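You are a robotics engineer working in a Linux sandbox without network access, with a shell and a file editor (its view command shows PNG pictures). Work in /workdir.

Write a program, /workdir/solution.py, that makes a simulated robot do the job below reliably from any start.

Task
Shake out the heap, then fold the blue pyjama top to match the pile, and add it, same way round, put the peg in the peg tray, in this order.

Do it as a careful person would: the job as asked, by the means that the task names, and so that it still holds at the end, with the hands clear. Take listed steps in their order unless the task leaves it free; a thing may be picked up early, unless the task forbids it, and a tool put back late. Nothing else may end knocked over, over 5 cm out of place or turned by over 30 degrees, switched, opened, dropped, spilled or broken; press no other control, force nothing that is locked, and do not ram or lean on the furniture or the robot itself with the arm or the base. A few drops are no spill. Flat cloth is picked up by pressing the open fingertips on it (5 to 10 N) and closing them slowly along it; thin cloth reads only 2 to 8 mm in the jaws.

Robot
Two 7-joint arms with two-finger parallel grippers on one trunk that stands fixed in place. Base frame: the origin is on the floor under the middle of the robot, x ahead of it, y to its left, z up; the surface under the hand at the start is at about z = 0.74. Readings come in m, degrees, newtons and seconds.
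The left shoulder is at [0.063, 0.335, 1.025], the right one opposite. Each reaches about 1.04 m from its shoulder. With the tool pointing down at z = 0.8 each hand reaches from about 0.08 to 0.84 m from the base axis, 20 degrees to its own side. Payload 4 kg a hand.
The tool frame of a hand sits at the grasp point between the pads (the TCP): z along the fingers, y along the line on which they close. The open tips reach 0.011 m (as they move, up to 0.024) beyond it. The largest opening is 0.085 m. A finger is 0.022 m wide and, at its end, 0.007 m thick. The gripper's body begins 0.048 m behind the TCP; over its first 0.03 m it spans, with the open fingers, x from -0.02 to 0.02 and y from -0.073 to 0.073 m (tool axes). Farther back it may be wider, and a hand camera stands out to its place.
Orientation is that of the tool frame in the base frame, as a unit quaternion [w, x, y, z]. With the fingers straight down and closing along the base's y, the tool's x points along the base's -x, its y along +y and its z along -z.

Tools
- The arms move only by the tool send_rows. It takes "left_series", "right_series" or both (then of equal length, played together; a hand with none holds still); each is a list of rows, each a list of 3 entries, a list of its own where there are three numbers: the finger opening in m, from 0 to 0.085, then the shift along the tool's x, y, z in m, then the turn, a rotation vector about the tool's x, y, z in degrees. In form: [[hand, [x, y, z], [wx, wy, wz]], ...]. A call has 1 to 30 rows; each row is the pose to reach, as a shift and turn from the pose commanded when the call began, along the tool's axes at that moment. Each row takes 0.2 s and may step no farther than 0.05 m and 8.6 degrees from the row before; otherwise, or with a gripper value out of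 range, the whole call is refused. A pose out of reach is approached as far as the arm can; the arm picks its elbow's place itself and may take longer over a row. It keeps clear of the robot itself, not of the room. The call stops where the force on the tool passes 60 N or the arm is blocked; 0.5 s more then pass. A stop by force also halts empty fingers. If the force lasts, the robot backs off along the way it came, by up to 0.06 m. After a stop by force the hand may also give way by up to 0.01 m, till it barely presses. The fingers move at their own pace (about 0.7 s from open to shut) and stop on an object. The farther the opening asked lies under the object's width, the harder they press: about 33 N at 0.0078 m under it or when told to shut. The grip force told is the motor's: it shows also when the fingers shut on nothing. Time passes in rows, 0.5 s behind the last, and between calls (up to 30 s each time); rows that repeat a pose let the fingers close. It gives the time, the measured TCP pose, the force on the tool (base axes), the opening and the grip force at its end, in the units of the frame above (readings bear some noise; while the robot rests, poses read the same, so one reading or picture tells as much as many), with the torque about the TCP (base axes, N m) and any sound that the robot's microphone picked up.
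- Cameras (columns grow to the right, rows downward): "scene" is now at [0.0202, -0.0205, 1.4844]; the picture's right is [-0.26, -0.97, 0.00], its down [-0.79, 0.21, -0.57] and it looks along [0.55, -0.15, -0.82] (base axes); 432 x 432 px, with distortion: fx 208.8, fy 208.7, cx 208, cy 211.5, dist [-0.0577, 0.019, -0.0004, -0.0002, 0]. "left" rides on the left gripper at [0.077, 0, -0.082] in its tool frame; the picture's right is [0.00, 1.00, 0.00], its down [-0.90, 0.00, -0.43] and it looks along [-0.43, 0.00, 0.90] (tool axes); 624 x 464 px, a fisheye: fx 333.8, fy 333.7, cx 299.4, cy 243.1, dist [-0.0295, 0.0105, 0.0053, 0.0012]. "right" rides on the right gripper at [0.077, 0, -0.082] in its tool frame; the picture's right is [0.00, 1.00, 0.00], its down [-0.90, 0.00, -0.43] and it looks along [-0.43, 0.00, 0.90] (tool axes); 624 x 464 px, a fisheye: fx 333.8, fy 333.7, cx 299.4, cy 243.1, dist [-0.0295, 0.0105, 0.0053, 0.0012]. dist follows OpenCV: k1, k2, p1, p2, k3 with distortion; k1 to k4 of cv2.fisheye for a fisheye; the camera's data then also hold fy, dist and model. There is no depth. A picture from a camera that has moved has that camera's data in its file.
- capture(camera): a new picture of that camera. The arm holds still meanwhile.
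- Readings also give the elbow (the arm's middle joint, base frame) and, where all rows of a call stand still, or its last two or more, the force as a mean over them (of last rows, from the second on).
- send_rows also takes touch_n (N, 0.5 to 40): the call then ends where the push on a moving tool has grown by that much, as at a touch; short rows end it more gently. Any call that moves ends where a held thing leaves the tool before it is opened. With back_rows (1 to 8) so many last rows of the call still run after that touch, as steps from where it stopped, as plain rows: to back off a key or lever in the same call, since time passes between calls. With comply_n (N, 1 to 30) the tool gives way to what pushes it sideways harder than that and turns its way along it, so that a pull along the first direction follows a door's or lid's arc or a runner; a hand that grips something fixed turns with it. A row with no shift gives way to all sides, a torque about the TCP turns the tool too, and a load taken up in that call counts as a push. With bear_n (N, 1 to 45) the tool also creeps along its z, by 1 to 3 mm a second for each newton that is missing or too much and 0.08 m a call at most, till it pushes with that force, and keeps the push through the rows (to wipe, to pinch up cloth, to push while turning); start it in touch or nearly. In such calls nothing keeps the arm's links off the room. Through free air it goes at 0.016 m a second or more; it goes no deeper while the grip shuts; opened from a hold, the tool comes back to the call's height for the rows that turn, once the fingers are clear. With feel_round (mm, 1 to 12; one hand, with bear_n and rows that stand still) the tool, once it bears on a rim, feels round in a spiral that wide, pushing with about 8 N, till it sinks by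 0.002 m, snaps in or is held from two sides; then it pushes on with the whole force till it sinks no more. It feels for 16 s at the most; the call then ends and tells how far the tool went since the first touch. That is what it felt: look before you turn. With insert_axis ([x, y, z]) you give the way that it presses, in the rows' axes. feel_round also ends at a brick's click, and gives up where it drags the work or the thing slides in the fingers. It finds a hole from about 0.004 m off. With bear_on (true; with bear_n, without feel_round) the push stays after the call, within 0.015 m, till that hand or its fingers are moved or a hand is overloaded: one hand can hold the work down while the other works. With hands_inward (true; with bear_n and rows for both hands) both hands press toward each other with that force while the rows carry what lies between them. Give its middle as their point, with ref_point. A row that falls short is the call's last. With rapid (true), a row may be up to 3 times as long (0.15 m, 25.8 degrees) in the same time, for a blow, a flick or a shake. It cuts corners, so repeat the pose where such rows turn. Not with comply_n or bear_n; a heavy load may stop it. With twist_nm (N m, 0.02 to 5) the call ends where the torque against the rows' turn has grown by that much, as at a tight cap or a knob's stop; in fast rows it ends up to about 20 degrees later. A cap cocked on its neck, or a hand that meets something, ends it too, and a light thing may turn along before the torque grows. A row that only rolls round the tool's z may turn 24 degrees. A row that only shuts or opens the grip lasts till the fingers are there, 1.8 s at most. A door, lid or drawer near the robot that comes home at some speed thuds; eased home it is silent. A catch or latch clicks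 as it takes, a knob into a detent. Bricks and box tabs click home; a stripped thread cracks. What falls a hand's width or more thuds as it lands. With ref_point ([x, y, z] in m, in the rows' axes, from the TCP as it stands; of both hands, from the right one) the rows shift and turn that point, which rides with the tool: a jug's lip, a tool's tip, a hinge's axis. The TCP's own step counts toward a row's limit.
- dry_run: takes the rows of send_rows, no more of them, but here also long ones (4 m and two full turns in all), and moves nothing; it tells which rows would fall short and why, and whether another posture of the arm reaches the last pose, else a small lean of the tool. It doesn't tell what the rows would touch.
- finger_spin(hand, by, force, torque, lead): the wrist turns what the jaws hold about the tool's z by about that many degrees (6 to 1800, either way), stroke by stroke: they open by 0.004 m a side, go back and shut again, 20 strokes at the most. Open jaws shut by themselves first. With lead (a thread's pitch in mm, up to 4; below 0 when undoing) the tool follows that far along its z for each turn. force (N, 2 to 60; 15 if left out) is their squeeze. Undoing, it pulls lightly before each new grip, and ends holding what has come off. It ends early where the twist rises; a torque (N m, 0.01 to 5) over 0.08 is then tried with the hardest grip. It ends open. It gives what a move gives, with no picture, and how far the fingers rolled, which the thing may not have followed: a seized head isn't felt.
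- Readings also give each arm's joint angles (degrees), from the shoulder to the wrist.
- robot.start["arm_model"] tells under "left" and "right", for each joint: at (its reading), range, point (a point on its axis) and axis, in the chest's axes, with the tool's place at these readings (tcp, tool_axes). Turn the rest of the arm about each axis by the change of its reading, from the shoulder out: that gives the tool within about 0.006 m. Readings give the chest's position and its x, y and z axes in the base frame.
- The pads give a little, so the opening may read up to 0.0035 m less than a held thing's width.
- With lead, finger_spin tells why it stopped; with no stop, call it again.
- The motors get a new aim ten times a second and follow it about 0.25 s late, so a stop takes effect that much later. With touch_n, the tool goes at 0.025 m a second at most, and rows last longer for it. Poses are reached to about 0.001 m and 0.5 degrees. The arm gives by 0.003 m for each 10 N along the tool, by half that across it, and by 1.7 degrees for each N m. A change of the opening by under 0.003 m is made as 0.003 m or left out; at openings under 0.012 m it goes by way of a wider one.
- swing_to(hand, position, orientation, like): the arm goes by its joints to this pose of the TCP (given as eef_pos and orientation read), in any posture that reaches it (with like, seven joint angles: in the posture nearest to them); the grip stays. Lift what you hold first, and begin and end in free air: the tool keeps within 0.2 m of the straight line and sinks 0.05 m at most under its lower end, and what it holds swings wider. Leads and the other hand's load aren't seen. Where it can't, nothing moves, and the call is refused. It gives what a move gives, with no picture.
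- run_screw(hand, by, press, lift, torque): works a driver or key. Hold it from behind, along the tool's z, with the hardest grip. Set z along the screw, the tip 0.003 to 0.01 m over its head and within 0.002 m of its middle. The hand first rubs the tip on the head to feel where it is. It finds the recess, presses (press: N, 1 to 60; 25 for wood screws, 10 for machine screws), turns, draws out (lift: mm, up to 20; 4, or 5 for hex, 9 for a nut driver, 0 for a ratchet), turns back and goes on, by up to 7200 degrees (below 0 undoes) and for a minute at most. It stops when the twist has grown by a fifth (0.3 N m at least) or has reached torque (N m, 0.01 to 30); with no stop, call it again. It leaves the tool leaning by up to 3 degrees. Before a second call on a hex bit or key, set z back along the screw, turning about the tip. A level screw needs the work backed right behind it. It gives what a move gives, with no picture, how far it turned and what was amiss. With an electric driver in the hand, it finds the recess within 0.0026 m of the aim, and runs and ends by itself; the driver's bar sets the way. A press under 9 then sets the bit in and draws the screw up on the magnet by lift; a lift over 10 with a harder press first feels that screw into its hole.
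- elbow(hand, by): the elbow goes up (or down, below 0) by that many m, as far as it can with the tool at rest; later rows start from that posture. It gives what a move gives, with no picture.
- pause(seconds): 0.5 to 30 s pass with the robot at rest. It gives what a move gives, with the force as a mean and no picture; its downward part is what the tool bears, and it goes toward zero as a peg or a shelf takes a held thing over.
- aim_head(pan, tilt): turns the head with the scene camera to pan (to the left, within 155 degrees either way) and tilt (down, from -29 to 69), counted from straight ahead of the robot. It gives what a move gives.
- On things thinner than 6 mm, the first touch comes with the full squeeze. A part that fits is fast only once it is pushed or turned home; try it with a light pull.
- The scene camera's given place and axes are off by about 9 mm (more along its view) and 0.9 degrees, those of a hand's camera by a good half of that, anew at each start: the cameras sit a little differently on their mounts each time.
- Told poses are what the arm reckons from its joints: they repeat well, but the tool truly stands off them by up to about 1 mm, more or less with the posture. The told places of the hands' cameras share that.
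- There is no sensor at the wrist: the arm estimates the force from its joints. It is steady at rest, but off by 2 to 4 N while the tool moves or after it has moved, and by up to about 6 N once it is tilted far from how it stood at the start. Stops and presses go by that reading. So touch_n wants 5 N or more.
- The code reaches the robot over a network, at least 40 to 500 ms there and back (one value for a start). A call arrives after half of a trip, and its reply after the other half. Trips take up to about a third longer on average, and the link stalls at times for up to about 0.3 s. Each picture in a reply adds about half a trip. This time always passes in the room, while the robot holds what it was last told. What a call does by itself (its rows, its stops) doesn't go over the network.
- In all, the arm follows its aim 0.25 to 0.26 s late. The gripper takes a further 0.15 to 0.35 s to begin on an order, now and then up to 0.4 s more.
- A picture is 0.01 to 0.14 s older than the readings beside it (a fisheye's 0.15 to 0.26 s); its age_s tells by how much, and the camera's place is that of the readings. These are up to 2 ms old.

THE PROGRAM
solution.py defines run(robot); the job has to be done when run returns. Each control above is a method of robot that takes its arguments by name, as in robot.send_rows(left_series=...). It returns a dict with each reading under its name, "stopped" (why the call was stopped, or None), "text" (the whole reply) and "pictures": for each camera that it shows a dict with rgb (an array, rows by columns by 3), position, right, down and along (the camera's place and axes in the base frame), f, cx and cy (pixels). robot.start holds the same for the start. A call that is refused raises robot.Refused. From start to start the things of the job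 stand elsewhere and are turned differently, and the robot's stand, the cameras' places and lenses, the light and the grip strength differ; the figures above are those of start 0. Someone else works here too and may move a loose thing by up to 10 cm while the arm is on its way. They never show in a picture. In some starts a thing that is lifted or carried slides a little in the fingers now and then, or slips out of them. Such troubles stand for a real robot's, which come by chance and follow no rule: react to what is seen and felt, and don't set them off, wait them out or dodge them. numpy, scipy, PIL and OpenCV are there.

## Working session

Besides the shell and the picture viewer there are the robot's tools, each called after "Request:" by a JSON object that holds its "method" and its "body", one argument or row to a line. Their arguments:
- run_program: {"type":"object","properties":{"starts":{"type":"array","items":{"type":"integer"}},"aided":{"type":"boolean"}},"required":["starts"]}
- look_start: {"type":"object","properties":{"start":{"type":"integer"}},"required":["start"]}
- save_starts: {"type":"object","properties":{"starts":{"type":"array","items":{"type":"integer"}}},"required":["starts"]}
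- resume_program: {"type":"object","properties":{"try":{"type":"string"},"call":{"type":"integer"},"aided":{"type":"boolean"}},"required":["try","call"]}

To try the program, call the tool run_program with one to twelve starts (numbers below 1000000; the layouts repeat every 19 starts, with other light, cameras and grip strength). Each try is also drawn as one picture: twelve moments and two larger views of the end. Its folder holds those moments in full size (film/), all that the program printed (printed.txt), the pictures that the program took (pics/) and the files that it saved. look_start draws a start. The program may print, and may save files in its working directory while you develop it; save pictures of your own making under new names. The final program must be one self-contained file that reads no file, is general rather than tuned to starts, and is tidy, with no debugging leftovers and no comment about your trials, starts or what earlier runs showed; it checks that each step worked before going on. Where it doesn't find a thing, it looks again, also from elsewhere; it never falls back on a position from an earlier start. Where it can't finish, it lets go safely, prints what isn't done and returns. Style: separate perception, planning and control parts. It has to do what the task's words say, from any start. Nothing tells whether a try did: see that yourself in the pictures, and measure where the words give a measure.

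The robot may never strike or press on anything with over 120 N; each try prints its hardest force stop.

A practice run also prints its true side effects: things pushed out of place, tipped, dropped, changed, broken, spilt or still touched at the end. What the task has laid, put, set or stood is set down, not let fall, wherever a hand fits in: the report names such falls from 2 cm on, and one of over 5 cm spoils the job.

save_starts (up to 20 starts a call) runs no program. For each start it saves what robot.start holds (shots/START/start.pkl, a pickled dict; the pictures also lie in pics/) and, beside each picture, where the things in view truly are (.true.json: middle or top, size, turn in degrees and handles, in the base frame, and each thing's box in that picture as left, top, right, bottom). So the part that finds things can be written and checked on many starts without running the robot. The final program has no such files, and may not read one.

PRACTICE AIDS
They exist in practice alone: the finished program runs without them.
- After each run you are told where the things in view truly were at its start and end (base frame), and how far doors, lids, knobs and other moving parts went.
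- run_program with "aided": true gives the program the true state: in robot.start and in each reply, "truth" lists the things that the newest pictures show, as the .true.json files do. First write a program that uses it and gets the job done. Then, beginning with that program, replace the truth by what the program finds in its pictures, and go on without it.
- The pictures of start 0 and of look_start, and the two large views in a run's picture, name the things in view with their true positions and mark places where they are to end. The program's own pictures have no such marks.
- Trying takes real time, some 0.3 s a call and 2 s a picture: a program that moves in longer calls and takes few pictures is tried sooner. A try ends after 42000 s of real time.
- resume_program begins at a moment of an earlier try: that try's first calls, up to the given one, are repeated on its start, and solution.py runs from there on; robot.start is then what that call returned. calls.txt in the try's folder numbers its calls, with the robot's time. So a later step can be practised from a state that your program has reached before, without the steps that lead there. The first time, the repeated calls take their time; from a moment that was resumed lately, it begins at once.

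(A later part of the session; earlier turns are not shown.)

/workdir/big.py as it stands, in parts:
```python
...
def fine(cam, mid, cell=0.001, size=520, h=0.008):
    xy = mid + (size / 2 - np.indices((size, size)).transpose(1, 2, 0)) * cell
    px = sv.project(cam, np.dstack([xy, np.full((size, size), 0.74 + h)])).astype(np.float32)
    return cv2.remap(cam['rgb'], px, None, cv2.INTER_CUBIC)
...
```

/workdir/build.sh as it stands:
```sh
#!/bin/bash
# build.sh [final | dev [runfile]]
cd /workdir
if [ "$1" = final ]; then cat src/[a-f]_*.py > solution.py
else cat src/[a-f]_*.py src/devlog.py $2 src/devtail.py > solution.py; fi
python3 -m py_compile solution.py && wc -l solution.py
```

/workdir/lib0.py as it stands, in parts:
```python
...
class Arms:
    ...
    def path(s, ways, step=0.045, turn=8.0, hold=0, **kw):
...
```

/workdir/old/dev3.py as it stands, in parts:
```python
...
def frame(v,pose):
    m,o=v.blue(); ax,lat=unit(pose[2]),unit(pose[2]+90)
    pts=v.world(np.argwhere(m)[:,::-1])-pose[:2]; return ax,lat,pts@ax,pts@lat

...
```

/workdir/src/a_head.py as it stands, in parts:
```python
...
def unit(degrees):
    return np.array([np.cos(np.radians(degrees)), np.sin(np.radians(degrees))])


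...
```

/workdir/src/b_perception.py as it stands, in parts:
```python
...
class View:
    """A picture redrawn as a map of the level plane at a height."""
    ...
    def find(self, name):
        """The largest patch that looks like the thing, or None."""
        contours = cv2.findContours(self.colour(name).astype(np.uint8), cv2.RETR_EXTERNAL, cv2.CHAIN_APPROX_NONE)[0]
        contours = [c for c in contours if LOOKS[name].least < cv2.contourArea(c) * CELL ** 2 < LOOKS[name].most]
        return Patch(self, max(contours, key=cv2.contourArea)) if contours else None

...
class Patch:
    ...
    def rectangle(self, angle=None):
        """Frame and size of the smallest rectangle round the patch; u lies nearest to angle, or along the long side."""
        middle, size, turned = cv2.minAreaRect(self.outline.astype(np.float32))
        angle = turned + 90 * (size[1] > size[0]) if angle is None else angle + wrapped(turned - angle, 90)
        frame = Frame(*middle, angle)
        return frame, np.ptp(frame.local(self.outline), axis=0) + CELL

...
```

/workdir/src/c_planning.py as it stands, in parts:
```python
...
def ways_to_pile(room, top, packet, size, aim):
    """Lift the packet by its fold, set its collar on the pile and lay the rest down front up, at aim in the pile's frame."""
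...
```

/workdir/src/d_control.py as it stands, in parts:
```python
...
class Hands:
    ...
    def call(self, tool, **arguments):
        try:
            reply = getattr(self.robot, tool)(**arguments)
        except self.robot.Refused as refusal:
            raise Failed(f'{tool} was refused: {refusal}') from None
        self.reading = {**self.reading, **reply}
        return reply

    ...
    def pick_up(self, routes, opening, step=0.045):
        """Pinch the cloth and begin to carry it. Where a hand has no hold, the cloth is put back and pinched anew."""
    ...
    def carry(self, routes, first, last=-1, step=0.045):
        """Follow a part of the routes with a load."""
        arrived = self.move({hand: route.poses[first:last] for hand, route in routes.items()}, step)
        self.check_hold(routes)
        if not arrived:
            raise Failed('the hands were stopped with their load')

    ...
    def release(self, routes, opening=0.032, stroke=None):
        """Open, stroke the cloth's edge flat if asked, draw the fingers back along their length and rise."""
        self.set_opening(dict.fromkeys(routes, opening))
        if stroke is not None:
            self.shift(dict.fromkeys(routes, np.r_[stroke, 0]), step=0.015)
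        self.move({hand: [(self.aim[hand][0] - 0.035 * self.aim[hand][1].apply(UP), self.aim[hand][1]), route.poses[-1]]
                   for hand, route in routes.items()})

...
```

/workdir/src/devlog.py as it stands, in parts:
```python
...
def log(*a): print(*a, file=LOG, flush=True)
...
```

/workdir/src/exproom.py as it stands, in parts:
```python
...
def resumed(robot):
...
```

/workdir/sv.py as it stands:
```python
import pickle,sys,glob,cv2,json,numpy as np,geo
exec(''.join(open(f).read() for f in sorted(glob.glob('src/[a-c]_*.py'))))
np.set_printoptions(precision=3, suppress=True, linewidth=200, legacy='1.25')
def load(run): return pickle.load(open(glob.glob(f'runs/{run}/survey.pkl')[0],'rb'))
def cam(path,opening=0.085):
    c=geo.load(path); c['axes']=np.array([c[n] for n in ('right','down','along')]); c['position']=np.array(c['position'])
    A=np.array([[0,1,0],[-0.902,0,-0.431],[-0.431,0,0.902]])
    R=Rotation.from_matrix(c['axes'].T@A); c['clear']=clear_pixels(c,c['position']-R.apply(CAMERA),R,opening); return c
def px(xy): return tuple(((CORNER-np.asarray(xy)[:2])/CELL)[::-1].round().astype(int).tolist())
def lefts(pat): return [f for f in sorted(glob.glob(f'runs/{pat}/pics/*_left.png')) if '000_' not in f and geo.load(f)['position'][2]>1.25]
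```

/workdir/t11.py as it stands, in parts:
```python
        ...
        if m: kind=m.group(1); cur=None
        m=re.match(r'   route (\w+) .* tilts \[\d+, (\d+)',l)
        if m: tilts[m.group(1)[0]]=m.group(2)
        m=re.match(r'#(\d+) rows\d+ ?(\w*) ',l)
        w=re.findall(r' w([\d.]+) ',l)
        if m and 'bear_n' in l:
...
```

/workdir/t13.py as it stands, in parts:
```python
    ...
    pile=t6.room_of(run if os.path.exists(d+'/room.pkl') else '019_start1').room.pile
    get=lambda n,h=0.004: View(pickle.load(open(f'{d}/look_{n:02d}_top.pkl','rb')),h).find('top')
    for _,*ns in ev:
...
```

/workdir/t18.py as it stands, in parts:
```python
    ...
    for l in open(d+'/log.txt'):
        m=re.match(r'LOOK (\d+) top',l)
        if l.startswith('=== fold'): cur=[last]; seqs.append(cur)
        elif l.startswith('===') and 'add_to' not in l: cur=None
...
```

```bash
cd /workdir; cut -c1-230 runs/029_start63/log.txt | grep -v swing_to | head -30; ls runs/029_start63/pics; cat sheet.py
```

```text
room 0
#2 cap left {"top_z": 0.783, "own_corners": [[0.349, 0.111, 0.749], [0.34, 0.07, 0.754], [0.413, 0.012, 0.752], [0.444, 0.088, 0.756]], "lies_open": 0.25, "neck": [0.339, 0.085, 0.742]}
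LOOK 1 top mid [0.439 0.065] area 0.0347 whole True rect [0.214 0.173] 171.0 print False
   plan ['left', 'right'] cost 0.39
   route left [[0.367, 0.141, 0.752], [0.416, 0.133, 0.86], [0.485, 0.122, 1.011], [0.358, -0.202, 1.012], [0.376, -0.206, 0.957], [0.463, -0.227, 0.912], [0.52, -0.241, 0.851], [0.544, -0.247, 0.811]] tilts [0, 0, 0, 0, 2, 5, 13,
   route right [[0.342, 0.018, 0.754], [0.392, 0.01, 0.862], [0.461, -0.001, 1.014], [0.323, -0.322, 1.014], [0.342, -0.326, 0.959], [0.429, -0.347, 0.911], [0.486, -0.361, 0.849], [0.51, -0.367, 0.809]] tilts [11, 11, 11, 11, 11,
#3 rows1 2s t=495.4 | L p[0.473,0.15,1.15] f[0.2,-0.4,1.3] w0.0464 q[2,3,-20,89,-2,66,70] | R p[0.436,-0.46,1.146] f[-0.8,0.1,-0.9] w0.0464 q[-44,9,-16,80,-12,87,119]
#6 rows6 4s t=521.9 | L p[0.367,0.141,0.775] f[-0.1,0.4,1.4] w0.0464 q[32,34,0,122,-1,23,-112] | R p[0.341,0.012,0.777] f[-0.4,-3.6,0.7] w0.0464 q[41,37,-6,117,-12,17,-134]
#7 rows6 bear_n 74s t=527.7 | L p[0.368,0.14,0.771] f[1.2,-0.5,6.9] w0.0047 q[32,35,0,123,-1,22,-112] | R p[0.342,0.015,0.771] f[1.2,-2.1,7.0] w0.0043 q[41,38,-6,117,-12,16,-134]
#8 rows6 31s t=530.0 | L p[0.417,0.134,0.883] f[1.1,1.3,-0.4] w0.0047 q[30,25,2,108,-1,47,-109] | R p[0.391,0.004,0.885] f[-1.4,-0.9,-1.1] w0.0043 q[38,27,-3,106,-11,39,-132]
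#9 cap left {"top_z": 0.884, "own_corners": [[0.403, 0.111, 0.866], [0.376, 0.056, 0.871], [0.421, 0.004, 0.797], [0.426, 0.085, 0.758]], "lies_open": 0.22, "neck": [0.341, 0.058, 0.785]}
#10 cap right {"top_z": 0.883, "own_corners": [[0.403, 0.111, 0.866], [0.376, 0.056, 0.87], [0.421, 0.004, 0.797], [0.426, 0.085, 0.758]], "lies_open": 0.22, "neck": [0.341, 0.058, 0.784]}
#11 cap scene {"top_z": 0.883, "own_corners": [[0.403, 0.111, 0.866], [0.376, 0.056, 0.87], [0.421, 0.004, 0.797], [0.426, 0.085, 0.758]], "lies_open": 0.22, "neck": [0.341, 0.058, 0.784]}
#12 rows21 69s t=537.6 | L p[0.357,-0.2,1.035] f[-1.3,0.0,-0.1] w0.0047 q[60,41,-2,48,1,88,-138] | R p[0.321,-0.327,1.037] f[0.4,0.6,0.1] w0.0043 q[7,-7,18,116,-10,70,-89]
#13 cap left {"top_z": 1.035, "own_corners": [[0.343, -0.222, 1.019], [0.31, -0.283, 1.025], [0.401, -0.169, 0.779], [0.338, -0.116, 0.752]], "lies_open": 0.19, "neck": [0.364, -0.088, 0.752]}
#14 cap right {"top_z": 1.035, "own_corners": [[0.343, -0.222, 1.019], [0.31, -0.283, 1.025], [0.401, -0.169, 0.779], [0.338, -0.116, 0.752]], "lies_open": 0.19, "neck": [0.364, -0.088, 0.752]}
#15 cap scene {"top_z": 1.035, "own_corners": [[0.343, -0.222, 1.019], [0.31, -0.283, 1.025], [0.401, -0.169, 0.779], [0.338, -0.116, 0.752]], "lies_open": 0.19, "neck": [0.364, -0.088, 0.752]}
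#16 rows11 48s t=542.8 | L p[0.546,-0.236,0.832] f[-2.0,2.0,-2.0] w0.0047 q[36,63,-14,48,-9,56,-107] | R p[0.52,-0.375,0.828] f[-1.5,1.1,0.4] w0.0039 q[-5,56,18,69,-24,90,-80]
#17 cap left {"top_z": 0.838, "own_corners": [[0.53, -0.261, 0.827], [0.5, -0.336, 0.834], [0.404, -0.168, 0.775], [0.33, -0.124, 0.749]], "lies_open": 0.29, "neck": [0.367, -0.09, 0.755]}
#18 cap right {"top_z": 0.838, "own_corners": [[0.53, -0.261, 0.827], [0.5, -0.336, 0.834], [0.404, -0.168, 0.775], [0.33, -0.124, 0.749]], "lies_open": 0.29, "neck": [0.367, -0.09, 0.755]}
#19 rows1 28s t=546.4 | L p[0.545,-0.237,0.831] f[0.2,1.0,0.2] w0.0316 q[37,63,-14,48,-9,56,-107] | R p[0.519,-0.375,0.829] f[-1.5,-0.3,-0.3] w0.0320 q[-5,56,18,69,-24,90,-80]
#20 rows1 9s t=547.5 | L p[0.56,-0.24,0.831] f[-2.3,1.0,0.8] w0.0316 q[37,65,-13,42,-9,59,-107] | R p[0.534,-0.379,0.828] f[-1.3,-0.2,-1.5] w0.0320 q[-6,58,18,64,-24,92,-81]
#21 rows5 11s t=550.1 | L p[0.544,-0.234,1.001] f[-1.7,0.8,-1.2] w0.0316 q[35,48,-14,50,-12,60,-107] | R p[0.519,-0.376,0.998] f[-1.3,-0.8,-1.1] w0.0320 q[-6,46,19,56,-22,111,-86]
#24 rows1 1s t=576.4 | L p[0.437,0.46,1.146] f[0.7,0.2,-0.9] w0.0316 q[-43,9,-16,80,-12,87,119] | R p[0.485,-0.369,1.101] f[0.7,-0.5,0.1] w0.0850 q[-29,4,-13,97,-17,64,114]
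#25 cap right {"top_z": 0.833, "own_corners": [[0.55, -0.265, 0.815], [0.54, -0.32, 0.804], [0.404, -0.168, 0.775], [0.329, -0.125, 0.748]], "lies_open": 0.32, "neck": [0.367, -0.09, 0.754]}
#27 cap right {"top_z": 0.833, "own_corners": [[0.55, -0.265, 0.815], [0.54, -0.32, 0.804], [0.404, -0.168, 0.775], [0.329, -0.125, 0.748]], "lies_open": 0.32, "neck": [0.367, -0.09, 0.754]}
LOOK 2 top mid [ 0.437 -0.234] area 0.0430 whole True rect [0.358 0.189] 140.0 print False
164_left.json
164_left.png
166_left.json
166_left.png
175_left.json
175_left.png
176_right.json
176_right.png
177_scene.json
177_scene.png
179_left.json
179_left.png
180_right.json
180_right.png
181_scene.json
181_scene.png
183_left.json
183_left.png
184_right.json
184_right.png
192_right.json
192_right.png
194_right.json
194_right.png
import sys,glob,cv2,numpy as np
from geo import grid
run=sys.argv[1]; pats=sys.argv[2].split(','); n=int(sys.argv[3]) if len(sys.argv)>3 else 6; sc=float(sys.argv[4]) if len(sys.argv)>4 else 0.8
ims=[]
for pat in pats:
  for d in sorted(glob.glob(f'runs/{run}*'),key=lambda d:(d[:9],int(d.split('start')[1]))):
    for f in sorted(glob.glob(f'{d}/v*{pat}*.png')):
        im=cv2.imread(f)[75:455,130:490]; im=cv2.resize(im,None,fx=sc,fy=sc,interpolation=cv2.INTER_AREA)
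        cv2.putText(im,d.split('start')[1]+' '+f.split('/')[-1][1:-4],(3,14),0,0.5,(0,0,255),1); ims.append(im)
cv2.imwrite('view/a.png',grid(ims,n))
```

```bash
cd /workdir && cat > cams.py <<'E'
import sys,cv2,numpy as np,glob
run=sys.argv[1]; ims=[]
for n in sys.argv[2:]:
    f=glob.glob(f'runs/{run}/pics/{n}_*.png')[0]; im=cv2.imread(f)
    c=np.zeros((464,624,3),np.uint8); c[:im.shape[0],:im.shape[1]]=im; cv2.putText(c,f.split('/')[-1],(5,20),0,0.7,(0,0,255),2); ims.append(c)
while len(ims)%3: ims.append(ims[0]*0)
cv2.imwrite('view/a.png',np.vstack([np.hstack(ims[i:i+3]) for i in range(0,len(ims),3)]))
E
python3 cams.py 029_start63 175 176 177
```

```text
(no output)
```

View /workdir/view/a.png

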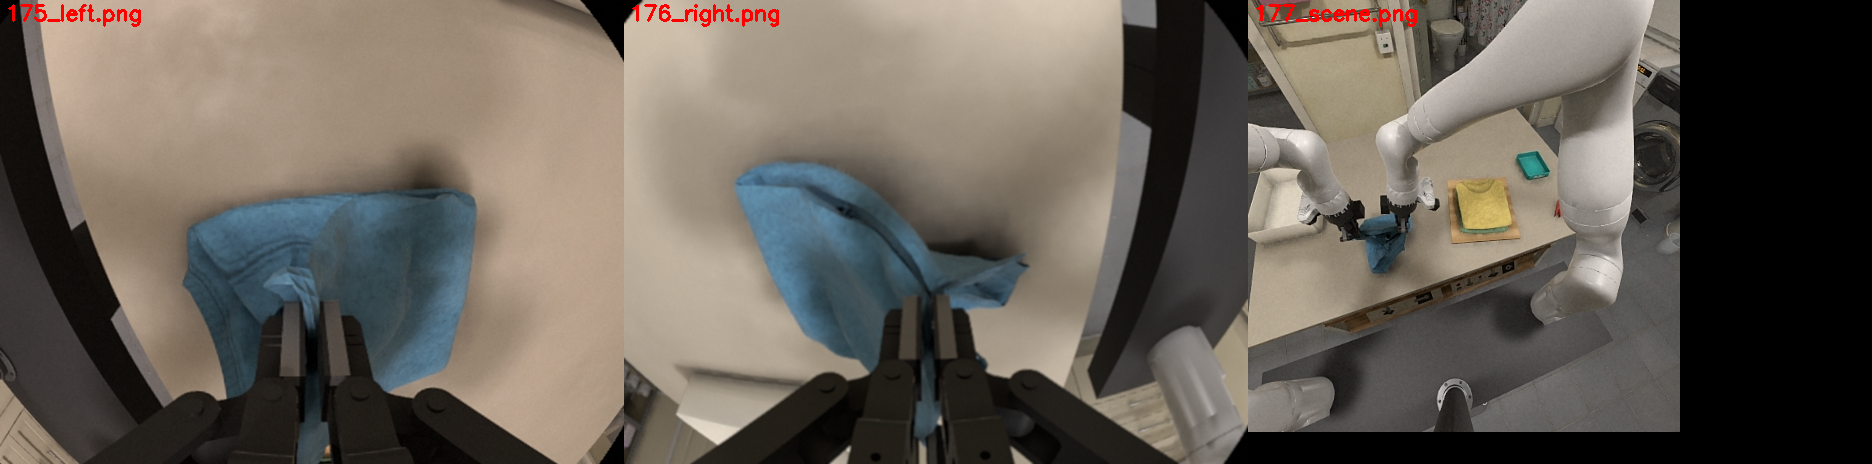

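```bash
cd /workdir && cat > src/exp5.py <<'E'

def run(robot):
    job = resumed(robot); hands = job.hands; pile = job.room.pile
    top = job.find('top', (0.44, 0.07), 0.5, 0.015)
    routes = job.planner.routes(ways_to_pile(job.room, top, *top.rectangle(180), np.zeros(2)))
    def snap():
        for c in ('left', 'right', 'scene'): hands.call('capture', camera=c)
    hands.pick_up(routes, 0.04, step=0.025)
    snap()
    for i in range(3, 9):
        hands.carry(routes, i, i + 1, step=0.025)
        snap()
    hands.release(routes, stroke=-0.015 * unit(pile.frame.angle))
    top = job.find('top', pile.frame.origin, 0.45, pile.height + 0.008)
E
./build.sh dev "src/exproom.py src/exp5.py"
```

```text
1375 solution.py
```

Request:
{"method": "resume_program", "body": {
  "try": "028_start63",
  "call": 130,
  "aided": true
}}

```text
start 63: the program ran to its end; ended at 596 s after 42 calls; force stops 0; side effects: none; picture: runs/030_start63/film.png
truly, at the start (base frame, m): blue pyjama top middle [0.503, 0.019, 0.772], its own corners (two of the hem, then the upper outer ends) [[0.424, 0.014, 0.741], [0.496, 0.023, 0.741], [0.552, -0.079, 0.741], [0.448, 0.096, 0.741]], the middle of its top edge [0.587, -0.004, 0.745], 20% lying open; peg middle [0.35, -0.56, 0.748], turned 142.0 degrees; peg tray top [0.572, -0.573, 0.744], turned -97.0 degrees; folded yellow pyjama top middle [0.455, -0.291, 0.779], turned -104.0 degrees; folded green pyjama top middle [0.453, -0.288, 0.758], turned -107.0 degrees; linen board middle [0.453, -0.287, 0.744], turned -105.0 degrees; peg tray middle [0.572, -0.573, 0.755], turned -97.0 degrees
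truly, at the end (base frame, m): blue pyjama top middle [0.45, -0.285, 0.806], its own corners (two of the hem, then the upper outer ends) [[0.531, -0.259, 0.793], [0.507, -0.336, 0.791], [0.491, -0.354, 0.81], [0.478, -0.254, 0.814]], the middle of its top edge [0.567, -0.305, 0.79], 27% lying open; peg middle [0.35, -0.56, 0.748], turned 142.0 degrees; peg tray top [0.572, -0.573, 0.744], turned -97.0 degrees; folded yellow pyjama top middle [0.455, -0.291, 0.779], turned -104.0 degrees; folded green pyjama top middle [0.453, -0.288, 0.758], turned -107.0 degrees; linen board middle [0.453, -0.287, 0.744], turned -105.0 degrees; peg tray middle [0.572, -0.573, 0.755], turned -97.0 degrees
```

```bash
cd /workdir; cut -c1-230 runs/030_start63/log.txt | grep -v "swing_to\|cap right\|cap scene" | head -30; ls runs/030_start63/pics/*.png | xargs -n1 basename | tr '\n' ' '
```

```text
room 0
#2 cap left {"top_z": 0.783, "own_corners": [[0.349, 0.111, 0.749], [0.34, 0.07, 0.754], [0.413, 0.012, 0.752], [0.444, 0.088, 0.756]], "lies_open": 0.25, "neck": [0.339, 0.085, 0.742]}
LOOK 1 top mid [0.439 0.065] area 0.0348 whole True rect [0.214 0.173] 171.1 print False
   plan ['left', 'right'] cost 0.10
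   route left [[0.537, 0.108, 0.757], [0.487, 0.116, 0.862], [0.418, 0.127, 1.036], [0.584, -0.262, 1.039], [0.559, -0.255, 0.968], [0.471, -0.234, 0.902], [0.411, -0.22, 0.839], [0.382, -0.213, 0.807]] tilts [11, 11, 11, 11, 35, 
   route right [[0.52, -0.005, 0.755], [0.471, 0.003, 0.86], [0.401, 0.013, 1.034], [0.558, -0.373, 1.034], [0.532, -0.367, 0.964], [0.445, -0.346, 0.9], [0.385, -0.331, 0.837], [0.355, -0.324, 0.806]] tilts [0, 0, 0, 0, 0, 7, 14,
#3 rows1 1s t=495.4 | L p[0.472,0.15,1.15] f[0.2,-0.5,1.2] w0.0406 q[2,3,-20,89,-2,66,70] | R p[0.436,-0.46,1.146] f[-0.8,0.1,-1.0] w0.0406 q[-44,9,-16,80,-12,87,119]
#6 rows6 5s t=520.6 | L p[0.537,0.112,0.781] f[-2.0,1.1,0.3] w0.0406 q[15,46,-4,92,-14,41,-88] | R p[0.521,-0.005,0.779] f[-0.2,-1.1,1.2] w0.0406 q[36,50,2,80,-2,50,-133]
#7 rows6 bear_n 134s t=529.9 | L p[0.538,0.11,0.773] f[-1.5,-1.0,7.4] w0.0070 q[15,47,-4,92,-14,40,-88] | R p[0.522,-0.005,0.772] f[-0.4,-1.9,6.9] w0.0074 q[36,51,2,80,-2,49,-133]
#8 rows6 29s t=532.0 | L p[0.487,0.12,0.884] f[0.3,0.8,-1.0] w0.0062 q[16,31,-3,98,-14,50,-91] | R p[0.471,0.003,0.882] f[-2.4,-0.7,1.8] w0.0039 q[41,38,3,83,-2,59,-136]
#9 cap left {"top_z": 0.88, "own_corners": [[0.364, 0.113, 0.749], [0.357, 0.07, 0.751], [0.423, 0.014, 0.758], [0.446, 0.091, 0.776]], "lies_open": 0.17, "neck": [0.353, 0.086, 0.742]}
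#12 rows8 32s t=536.3 | L p[0.419,0.131,1.058] f[-1.3,-0.5,-1.7] w0.0062 q[18,12,-2,92,-12,74,-98] | R p[0.401,0.015,1.056] f[1.2,-0.6,-0.8] w0.0039 q[48,24,4,73,-1,82,-143]
#13 cap left {"top_z": 1.054, "own_corners": [[0.396, 0.119, 0.857], [0.378, 0.036, 0.842], [0.403, 0.012, 0.897], [0.411, 0.103, 0.929]], "lies_open": 0.09, "neck": [0.432, 0.081, 0.826]}
#16 rows17 60s t=543.2 | L p[0.577,-0.248,1.058] f[0.7,-1.2,-1.9] w0.0059 q[40,45,-6,48,-10,55,-114] | R p[0.557,-0.372,1.058] f[-0.9,1.3,1.0] w0.0043 q[3,26,14,70,-6,84,-94]
#17 cap left {"top_z": 1.058, "own_corners": [[0.57, -0.276, 0.857], [0.535, -0.348, 0.844], [0.559, -0.375, 0.897], [0.577, -0.289, 0.931]], "lies_open": 0.1, "neck": [0.598, -0.312, 0.828]}
#20 rows4 32s t=547.5 | L p[0.553,-0.246,0.987] f[-1.4,-0.1,-0.1] w0.0059 q[46,49,-2,48,-6,59,-120] | R p[0.529,-0.366,0.988] f[1.2,-1.1,1.4] w0.0039 q[6,20,14,95,-4,59,-95]
#21 cap left {"top_z": 0.984, "own_corners": [[0.553, -0.262, 0.791], [0.517, -0.347, 0.791], [0.529, -0.365, 0.821], [0.555, -0.276, 0.856]], "lies_open": 0.1, "neck": [0.575, -0.304, 0.758]}
#24 rows5 33s t=551.5 | L p[0.466,-0.228,0.923] f[-0.2,-1.3,1.3] w0.0059 q[55,44,3,66,-2,50,-128] | R p[0.438,-0.344,0.922] f[0.6,-1.6,0.8] w0.0039 q[13,10,14,124,2,31,-105]
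#25 cap left {"top_z": 0.917, "own_corners": [[0.55, -0.258, 0.791], [0.515, -0.347, 0.791], [0.524, -0.359, 0.806], [0.512, -0.262, 0.816]], "lies_open": 0.18, "neck": [0.573, -0.304, 0.753]}
#28 rows4 30s t=555.2 | L p[0.402,-0.213,0.86] f[0.7,-0.6,-1.1] w0.0059 q[68,41,10,90,2,25,-137] | R p[0.38,-0.329,0.86] f[1.5,-0.7,2.0] w0.0039 q[19,14,16,135,7,22,-114]
#29 cap left {"top_z": 0.854, "own_corners": [[0.543, -0.255, 0.792], [0.509, -0.345, 0.791], [0.501, -0.354, 0.808], [0.495, -0.256, 0.815]], "lies_open": 0.24, "neck": [0.58, -0.304, 0.771]}
#32 rows2 26s t=558.4 | L p[0.371,-0.205,0.826] f[1.0,-1.2,0.2] w0.0062 q[82,43,23,101,4,10,-146] | R p[0.355,-0.32,0.829] f[2.0,-2.4,3.3] w0.0039 q[22,21,15,134,7,25,-116]
#33 cap left {"top_z": 0.83, "own_corners": [[0.529, -0.259, 0.795], [0.507, -0.336, 0.791], [0.489, -0.354, 0.811], [0.476, -0.253, 0.813]], "lies_open": 0.26, "neck": [0.565, -0.304, 0.791]}
#36 rows1 29s t=561.9 | L p[0.37,-0.206,0.826] f[-0.2,-2.1,-1.1] w0.0324 q[83,43,23,101,4,10,-147] | R p[0.354,-0.321,0.829] f[0.9,-2.8,1.8] w0.0320 q[22,21,15,134,7,24,-116]
#37 rows2 14s t=563.2 | L p[0.356,-0.202,0.827] f[0.0,-0.1,-0.6] w0.0324 q[85,43,25,103,4,9,-148] | R p[0.34,-0.318,0.829] f[1.3,-2.6,1.3] w0.0320 q[24,20,16,136,7,23,-117]
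#38 rows5 12s t=565.3 | L p[0.371,-0.205,0.996] f[-0.4,0.3,0.2] w0.0324 q[83,28,24,90,6,35,-142] | R p[0.345,-0.321,0.996] f[0.2,-1.5,0.6] w0.0320 q[32,-15,12,134,26,44,-140]
#41 rows1 2s t=595.4 | L p[0.436,0.46,1.146] f[-0.6,-1.8,-1.2] w0.0324 q[-42,9,-14,81,-12,87,119] | R p[0.485,-0.369,1.101] f[-0.8,0.1,0.2] w0.0850 q[-29,4,-12,97,-17,64,114]
LOOK 2 top mid [ 0.456 -0.288] area 0.0394 whole True rect [0.233 0.188] 170.5 print True
165_left.png 167_left.png 175_left.png 176_right.png 177_scene.png 179_left.png 180_right.png 181_scene.png 183_left.png 184_right.png 185_scene.png 187_left.png 188_right.png 189_scene.png 191_left.png 192_right.png 193_scene.png 195_left.png 196_right.png 197_scene.png 199_left.png 200_right.png 201_scene.png 209_right.png 
```

```bash
cd /workdir && python3 cams.py 030_start63 175 176 177 183 184 185 187 188 189 191 192 209
```

```text
(no output)
```

View /workdir/view/a.png

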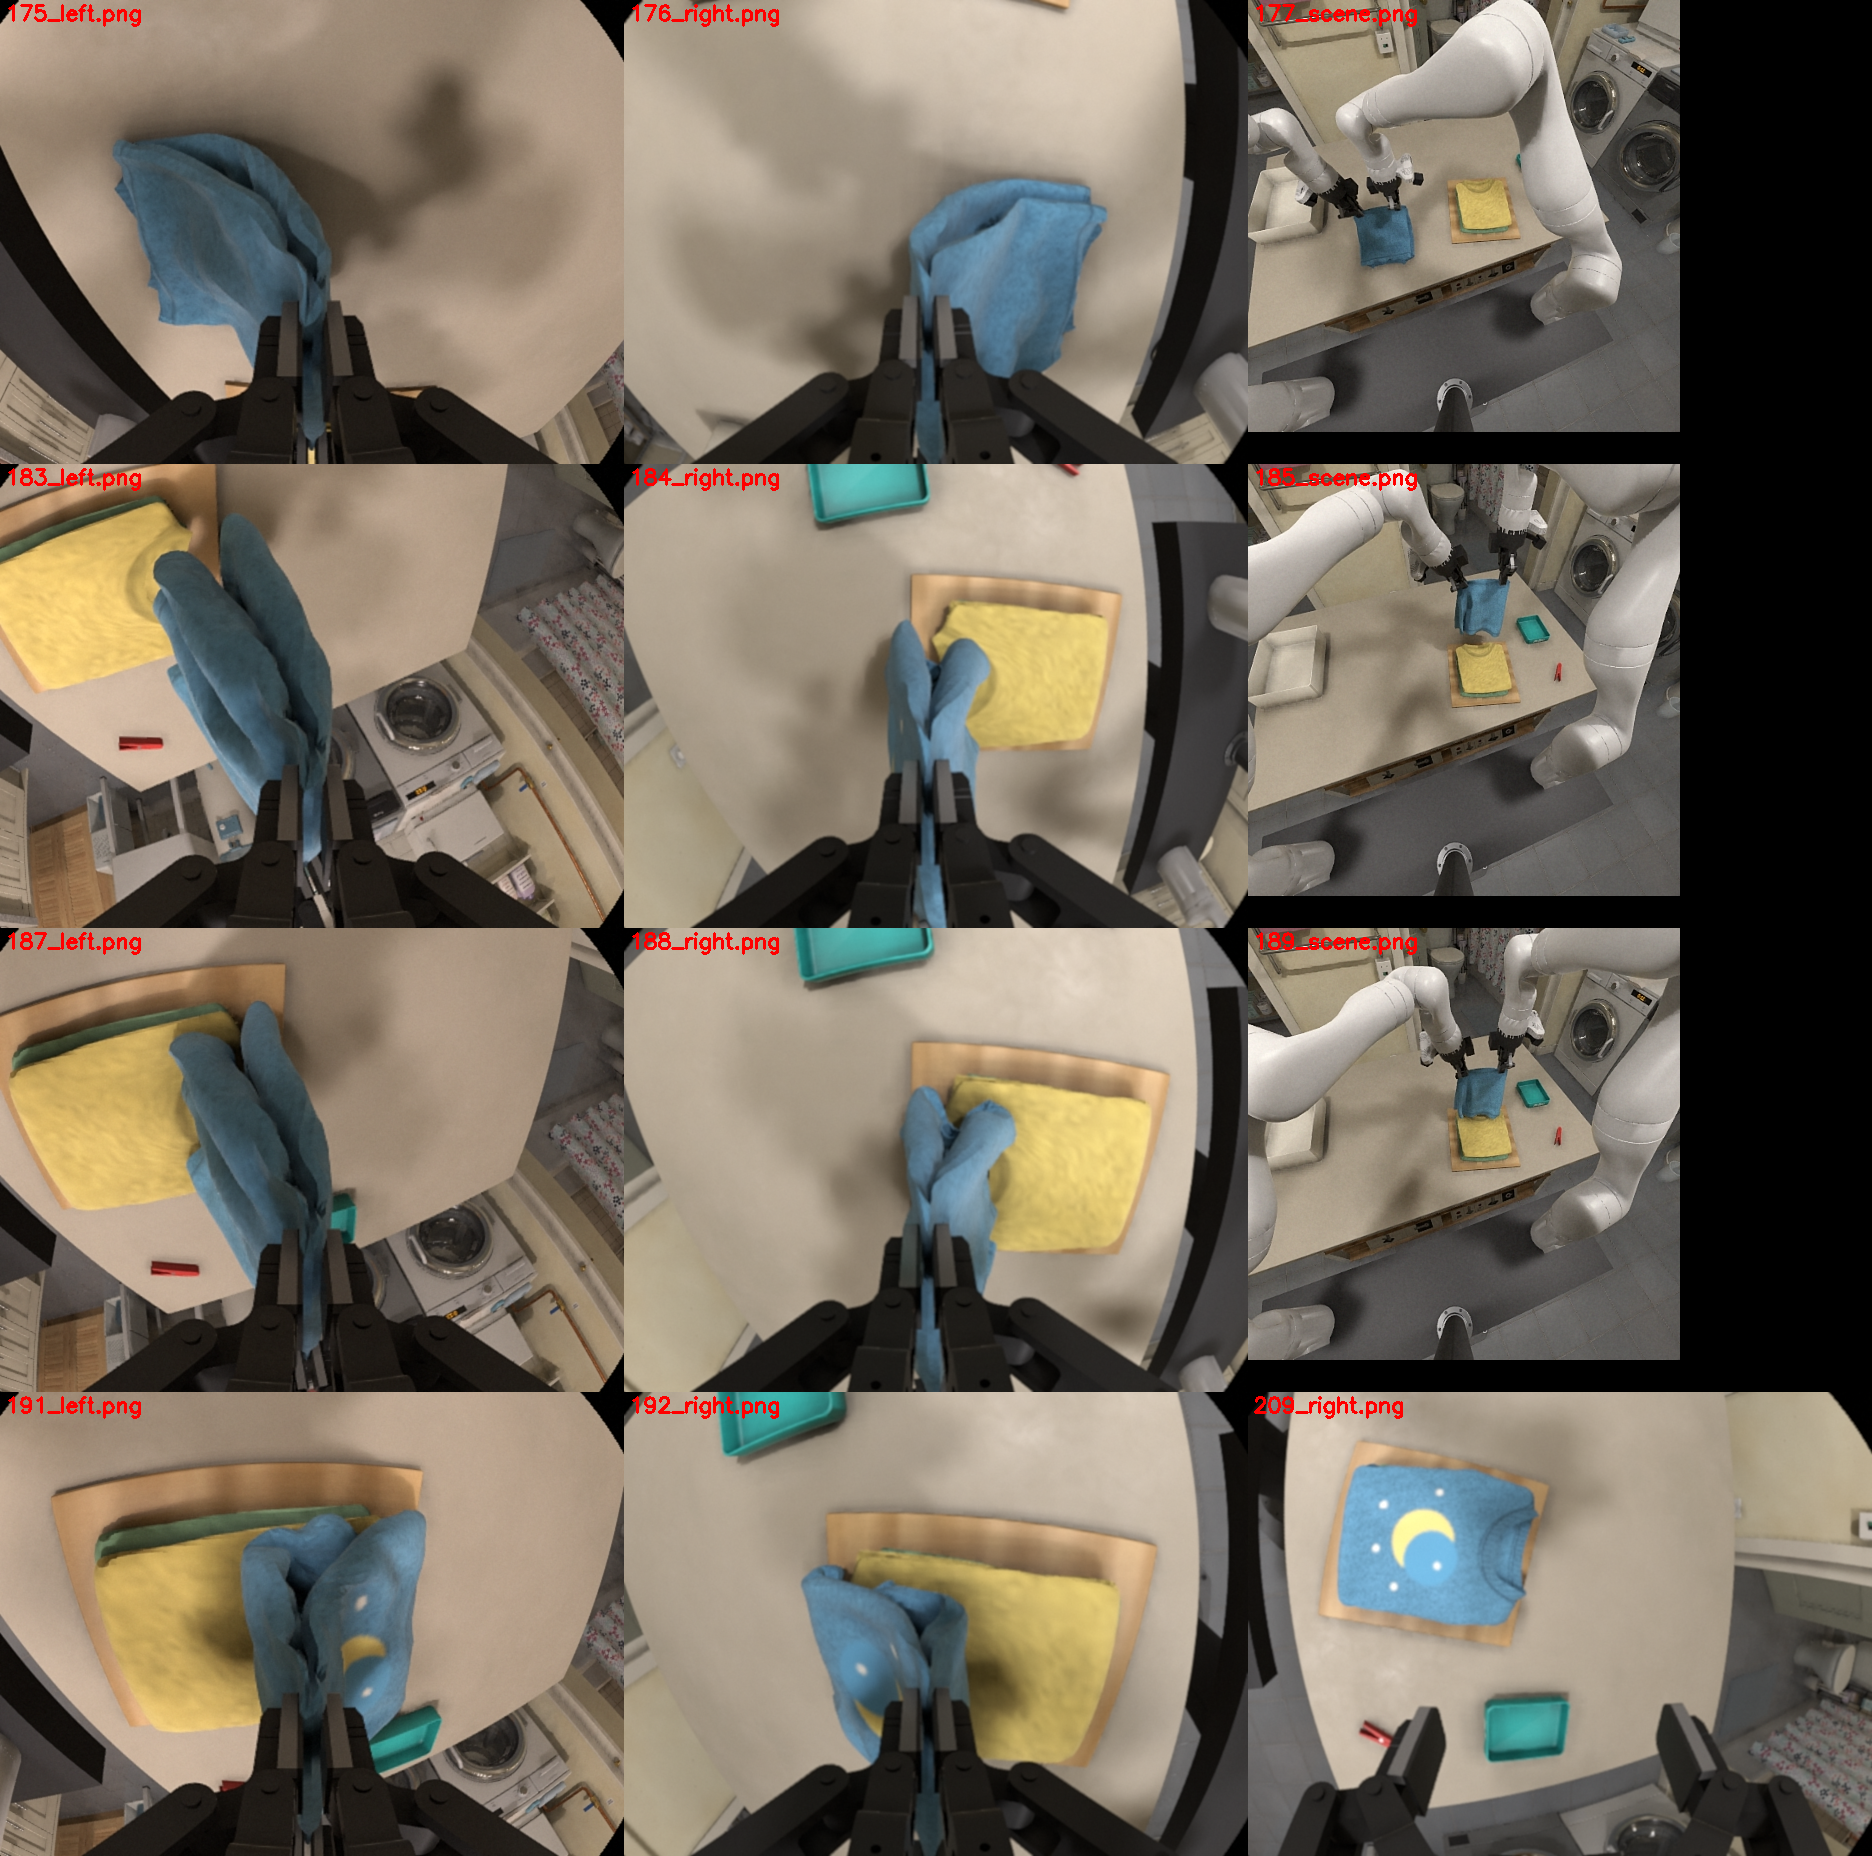

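```bash
cd /workdir && cat > t19.py <<'E'
"""hem-fold and carry pinches per fold, with picture of the strip's hem end and the packet"""
from sv import *
import re,os
from big import fine, truth_of
ims=[]
for a in sys.argv[1:]:
  for d in sorted(glob.glob('runs/'+a+'*')):
    L=open(d+'/log.txt').read().split('=== fold')[1:]
    for part in L:
        segs=re.split(r'LOOK (\d+) top',part)
        if len(segs)<9 or '=== add_to' not in segs[6]: continue
        out=[]
        for seg in (segs[4],segs[6]):
            rows=[l for l in seg.split('\n') if l.startswith('#') and 'rows' in l]
            i=max(k for k,l in enumerate(rows) if 'bear_n' in l)
            W=[[round(float(x)*1000,1) for x in re.findall(r' w([\d.]+)',l)] for l in rows[i:i+3]]
            z=[round(float(x)*1000-764) for x in re.findall(r'p\[[^,]+,[^,]+,([\d.]+)\]',rows[i])]
            t=[int(x) for x in re.findall(r'tilts \[\d+, (\d+)',seg)]
            out.append('L%s R%s z%s t%s n%d'%([w[0] for w in W],[w[1] for w in W],z,t,sum('bear_n' in l for l in rows)))
        row=[]
        for n,h in ((int(segs[3]),0.008),(int(segs[5]),0.015)):
            cam=pickle.load(open(f'{d}/look_{n:02d}_top.pkl','rb')); p=View(cam,h).find('top')
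            far=p.outline[:,0].max(); mid=np.array([far-0.05 if not row else p.middle[0],p.points[p.points[:,0]>far-0.1,1].mean()])
            im=np.ascontiguousarray(fine(cam,mid,0.001,260,h)[...,::-1]); im=np.clip((im.astype(float)-40)*1.35,0,255).astype(np.uint8)
            if not row:
                for m in re.findall(r'route \w+ \[\[([^,]+), ([^,]+),',segs[4]):
                    q=(130-(np.array(m,float)-mid)/0.001)[::-1].astype(int)
                    for s in (-17,17): cv2.line(im,(int(q[0]-11),int(q[1]+s)),(int(q[0]+11),int(q[1]+s)),(0,0,255),1)
                im=im[50:170]
            row.append(im)
        fill=p.area/p.rectangle(180)[1].prod()
        name=os.path.basename(d)[1:].replace('_start',' ')+':'+segs[5]
        im=np.vstack(row); cv2.putText(im,name+' %.2f'%fill,(3,14),0,0.5,(0,0,255),1); ims.append(im)
        print(name,'%.2f'%fill,' || '.join(out).replace(', ',' '))
while len(ims)%7: ims.append(ims[0]*0)
cv2.imwrite('view/a.png',np.vstack([np.hstack(ims[i:i+7]) for i in range(0,len(ims),7)]))
E
python3 t19.py 027 028
```

```text
27 38:13 0.92 L[7.2 3.6 3.6] R[4.3 3.6 3.6] z[6 7] t[11 11] n1 || L[7.2 7.2 7.2] R[7.2 6.8 6.8] z[9 9] t[23 11] n1
27 41:12 0.90 L[7.6 3.6 3.6] R[6.8 4.4 4.4] z[4 4] t[11 23] n1 || L[7.6 7.2 7.2] R[6.4 6.4 6.4] z[9 9] t[11 23] n1
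27 44:20 0.90 L[3.1 3.1 3.1] R[3.6 3.6 3.6] z[5 3] t[11 11] n1 || L[7.6 7.3 7.3] R[8.7 3.9 3.9] z[11 8] t[11 0] n1
27 44:33 0.84 L[6.7 3.6 3.6] R[3.9 3.6 3.6] z[6 5] t[24 23] n1 || L[5.3 5.3 4.8] R[6.4 6.4 6.4] z[10 10] t[11 11] n1
27 45:13 0.90 L[7.2 6.4 6.4] R[7.2 3.6 3.6] z[4 4] t[11 11] n1 || L[7.6 6.8 6.8] R[6.0 4.8 4.8] z[9 9] t[12 12] n1
27 46:12 0.92 L[8.0 2.8 2.8] R[5.2 5.2 4.8] z[5 4] t[11 23] n1 || L[4.8 4.4 4.4] R[7.6 7.2 7.2] z[8 8] t[11 0] n1
27 48:13 0.92 L[4.5 3.2 3.2] R[4.0 4.0 4.0] z[5 6] t[11 24] n1 || L[6.7 6.7 6.4] R[7.2 6.7 6.4] z[8 8] t[11 24] n1
27 50:13 0.90 L[3.5 3.5 3.5] R[8.3 3.8 3.8] z[6 5] t[11 23] n1 || L[6.1 4.8 4.8] R[6.1 4.8 4.8] z[8 10] t[12 12] n1
27 51:14 0.93 L[7.7 3.5 3.5] R[8.0 5.1 4.8] z[7 5] t[11 11] n1 || L[4.8 4.8 4.8] R[7.2 6.7 6.7] z[10 11] t[23 11] n1
28 52:12 0.93 L[7.7 2.8 2.8] R[3.1 2.8 2.8] z[5 6] t[11 23] n1 || L[7.1 6.8 6.8] R[8.7 8.4 8.4] z[9 8] t[23 12] n1
28 54:11 0.89 L[2.1 2.1 2.1] R[7.6 3.6 3.6] z[5 5] t[24 12] n1 || L[4.4 4.4 4.4] R[4.8 4.4 4.4] z[8 8] t[23 11] n1
28 54:22 0.93 L[7.6 4.0 4.0] R[5.7 5.7 5.7] z[6 4] t[23 11] n1 || L[6.7 6.3 6.3] R[6.7 6.3 6.1] z[11 8] t[23 11] n1
28 55:12 0.90 L[7.9 3.6 3.6] R[6.7 1.9 1.9] z[5 5] t[11 23] n1 || L[7.2 6.7 6.7] R[6.7 6.5 6.5] z[9 8] t[11 23] n1
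28 56:14 0.88 L[3.1 3.1 2.8] R[8.4 3.6 3.6] z[3 4] t[11 0] n1 || L[7.6 6.4 5.9] R[5.9 5.6 5.6] z[8 7] t[23 11] n1
28 56:30 0.92 L[7.6 3.6 3.6] R[8.4 3.1 3.1] z[5 7] t[12 24] n1 || L[7.6 6.7 6.4] R[8.4 7.6 7.3] z[9 8] t[23 11] n1
28 58:11 0.93 L[7.3 3.9 3.9] R[7.5 6.8 6.5] z[6 5] t[24 11] n1 || L[8.8 5.7 5.7] R[4.7 4.4 4.4] z[9 9] t[11 23] n1
28 59:13 0.87 L[6.8 3.5 3.3] R[4.0 4.0 4.0] z[4 4] t[12 11] n1 || L[6.8 6.4 5.9] R[6.4 5.9 5.9] z[10 9] t[11 23] n1
28 61:11 0.92 L[3.1 3.1 3.1] R[8.6 3.5 3.5] z[4 5] t[11 23] n1 || L[6.2 4.7 4.7] R[7.4 6.2 6.2] z[10 8] t[11 0] n1
28 62:12 0.94 L[6.8 3.6 3.6] R[3.2 3.2 2.9] z[5 6] t[12 23] n1 || L[6.1 6.1 5.8] R[7.2 4.0 3.6] z[10 9] t[23 11] n1
28 63:11 0.93 L[3.5 3.5 3.5] R[3.1 3.1 3.1] z[4 5] t[24 11] n1 || L[6.2 5.1 5.1] R[4.7 4.3 4.3] z[9 8] t[11 0] n1
28 66:12 0.93 L[8.6 8.2 8.2] R[9.0 4.7 4.3] z[6 5] t[24 12] n1 || L[4.3 3.9 3.5] R[7.4 7.0 7.0] z[8 8] t[11 12] n1
28 66:21 0.91 L[8.6 3.5 3.1] R[6.2 6.2 6.2] z[6 5] t[23 11] n1 || L[6.2 5.1 5.1] R[6.2 5.1 5.1] z[9 8] t[11 12] n1
28 68:15 0.92 L[8.5 7.5 7.3] R[7.3 6.7 6.7] z[5 4] t[0 11] n1 || L[6.7 6.5 6.0] R[8.0 7.5 7.5] z[9 8] t[12 11] n1
28 69:13 0.90 L[4.3 4.1 4.1] R[2.4 1.9 1.9] z[4 7] t[11 23] n1 || L[5.3 4.8 4.8] R[7.9 6.7 6.7] z[9 9] t[12 23] n1
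28 69:22 0.88 L[7.9 3.6 3.6] R[3.1 2.9 2.9] z[6 3] t[11 11] n1 || L[6.7 5.5 5.3] R[7.2 6.5 6.5] z[12 8] t[11 24] n1
```

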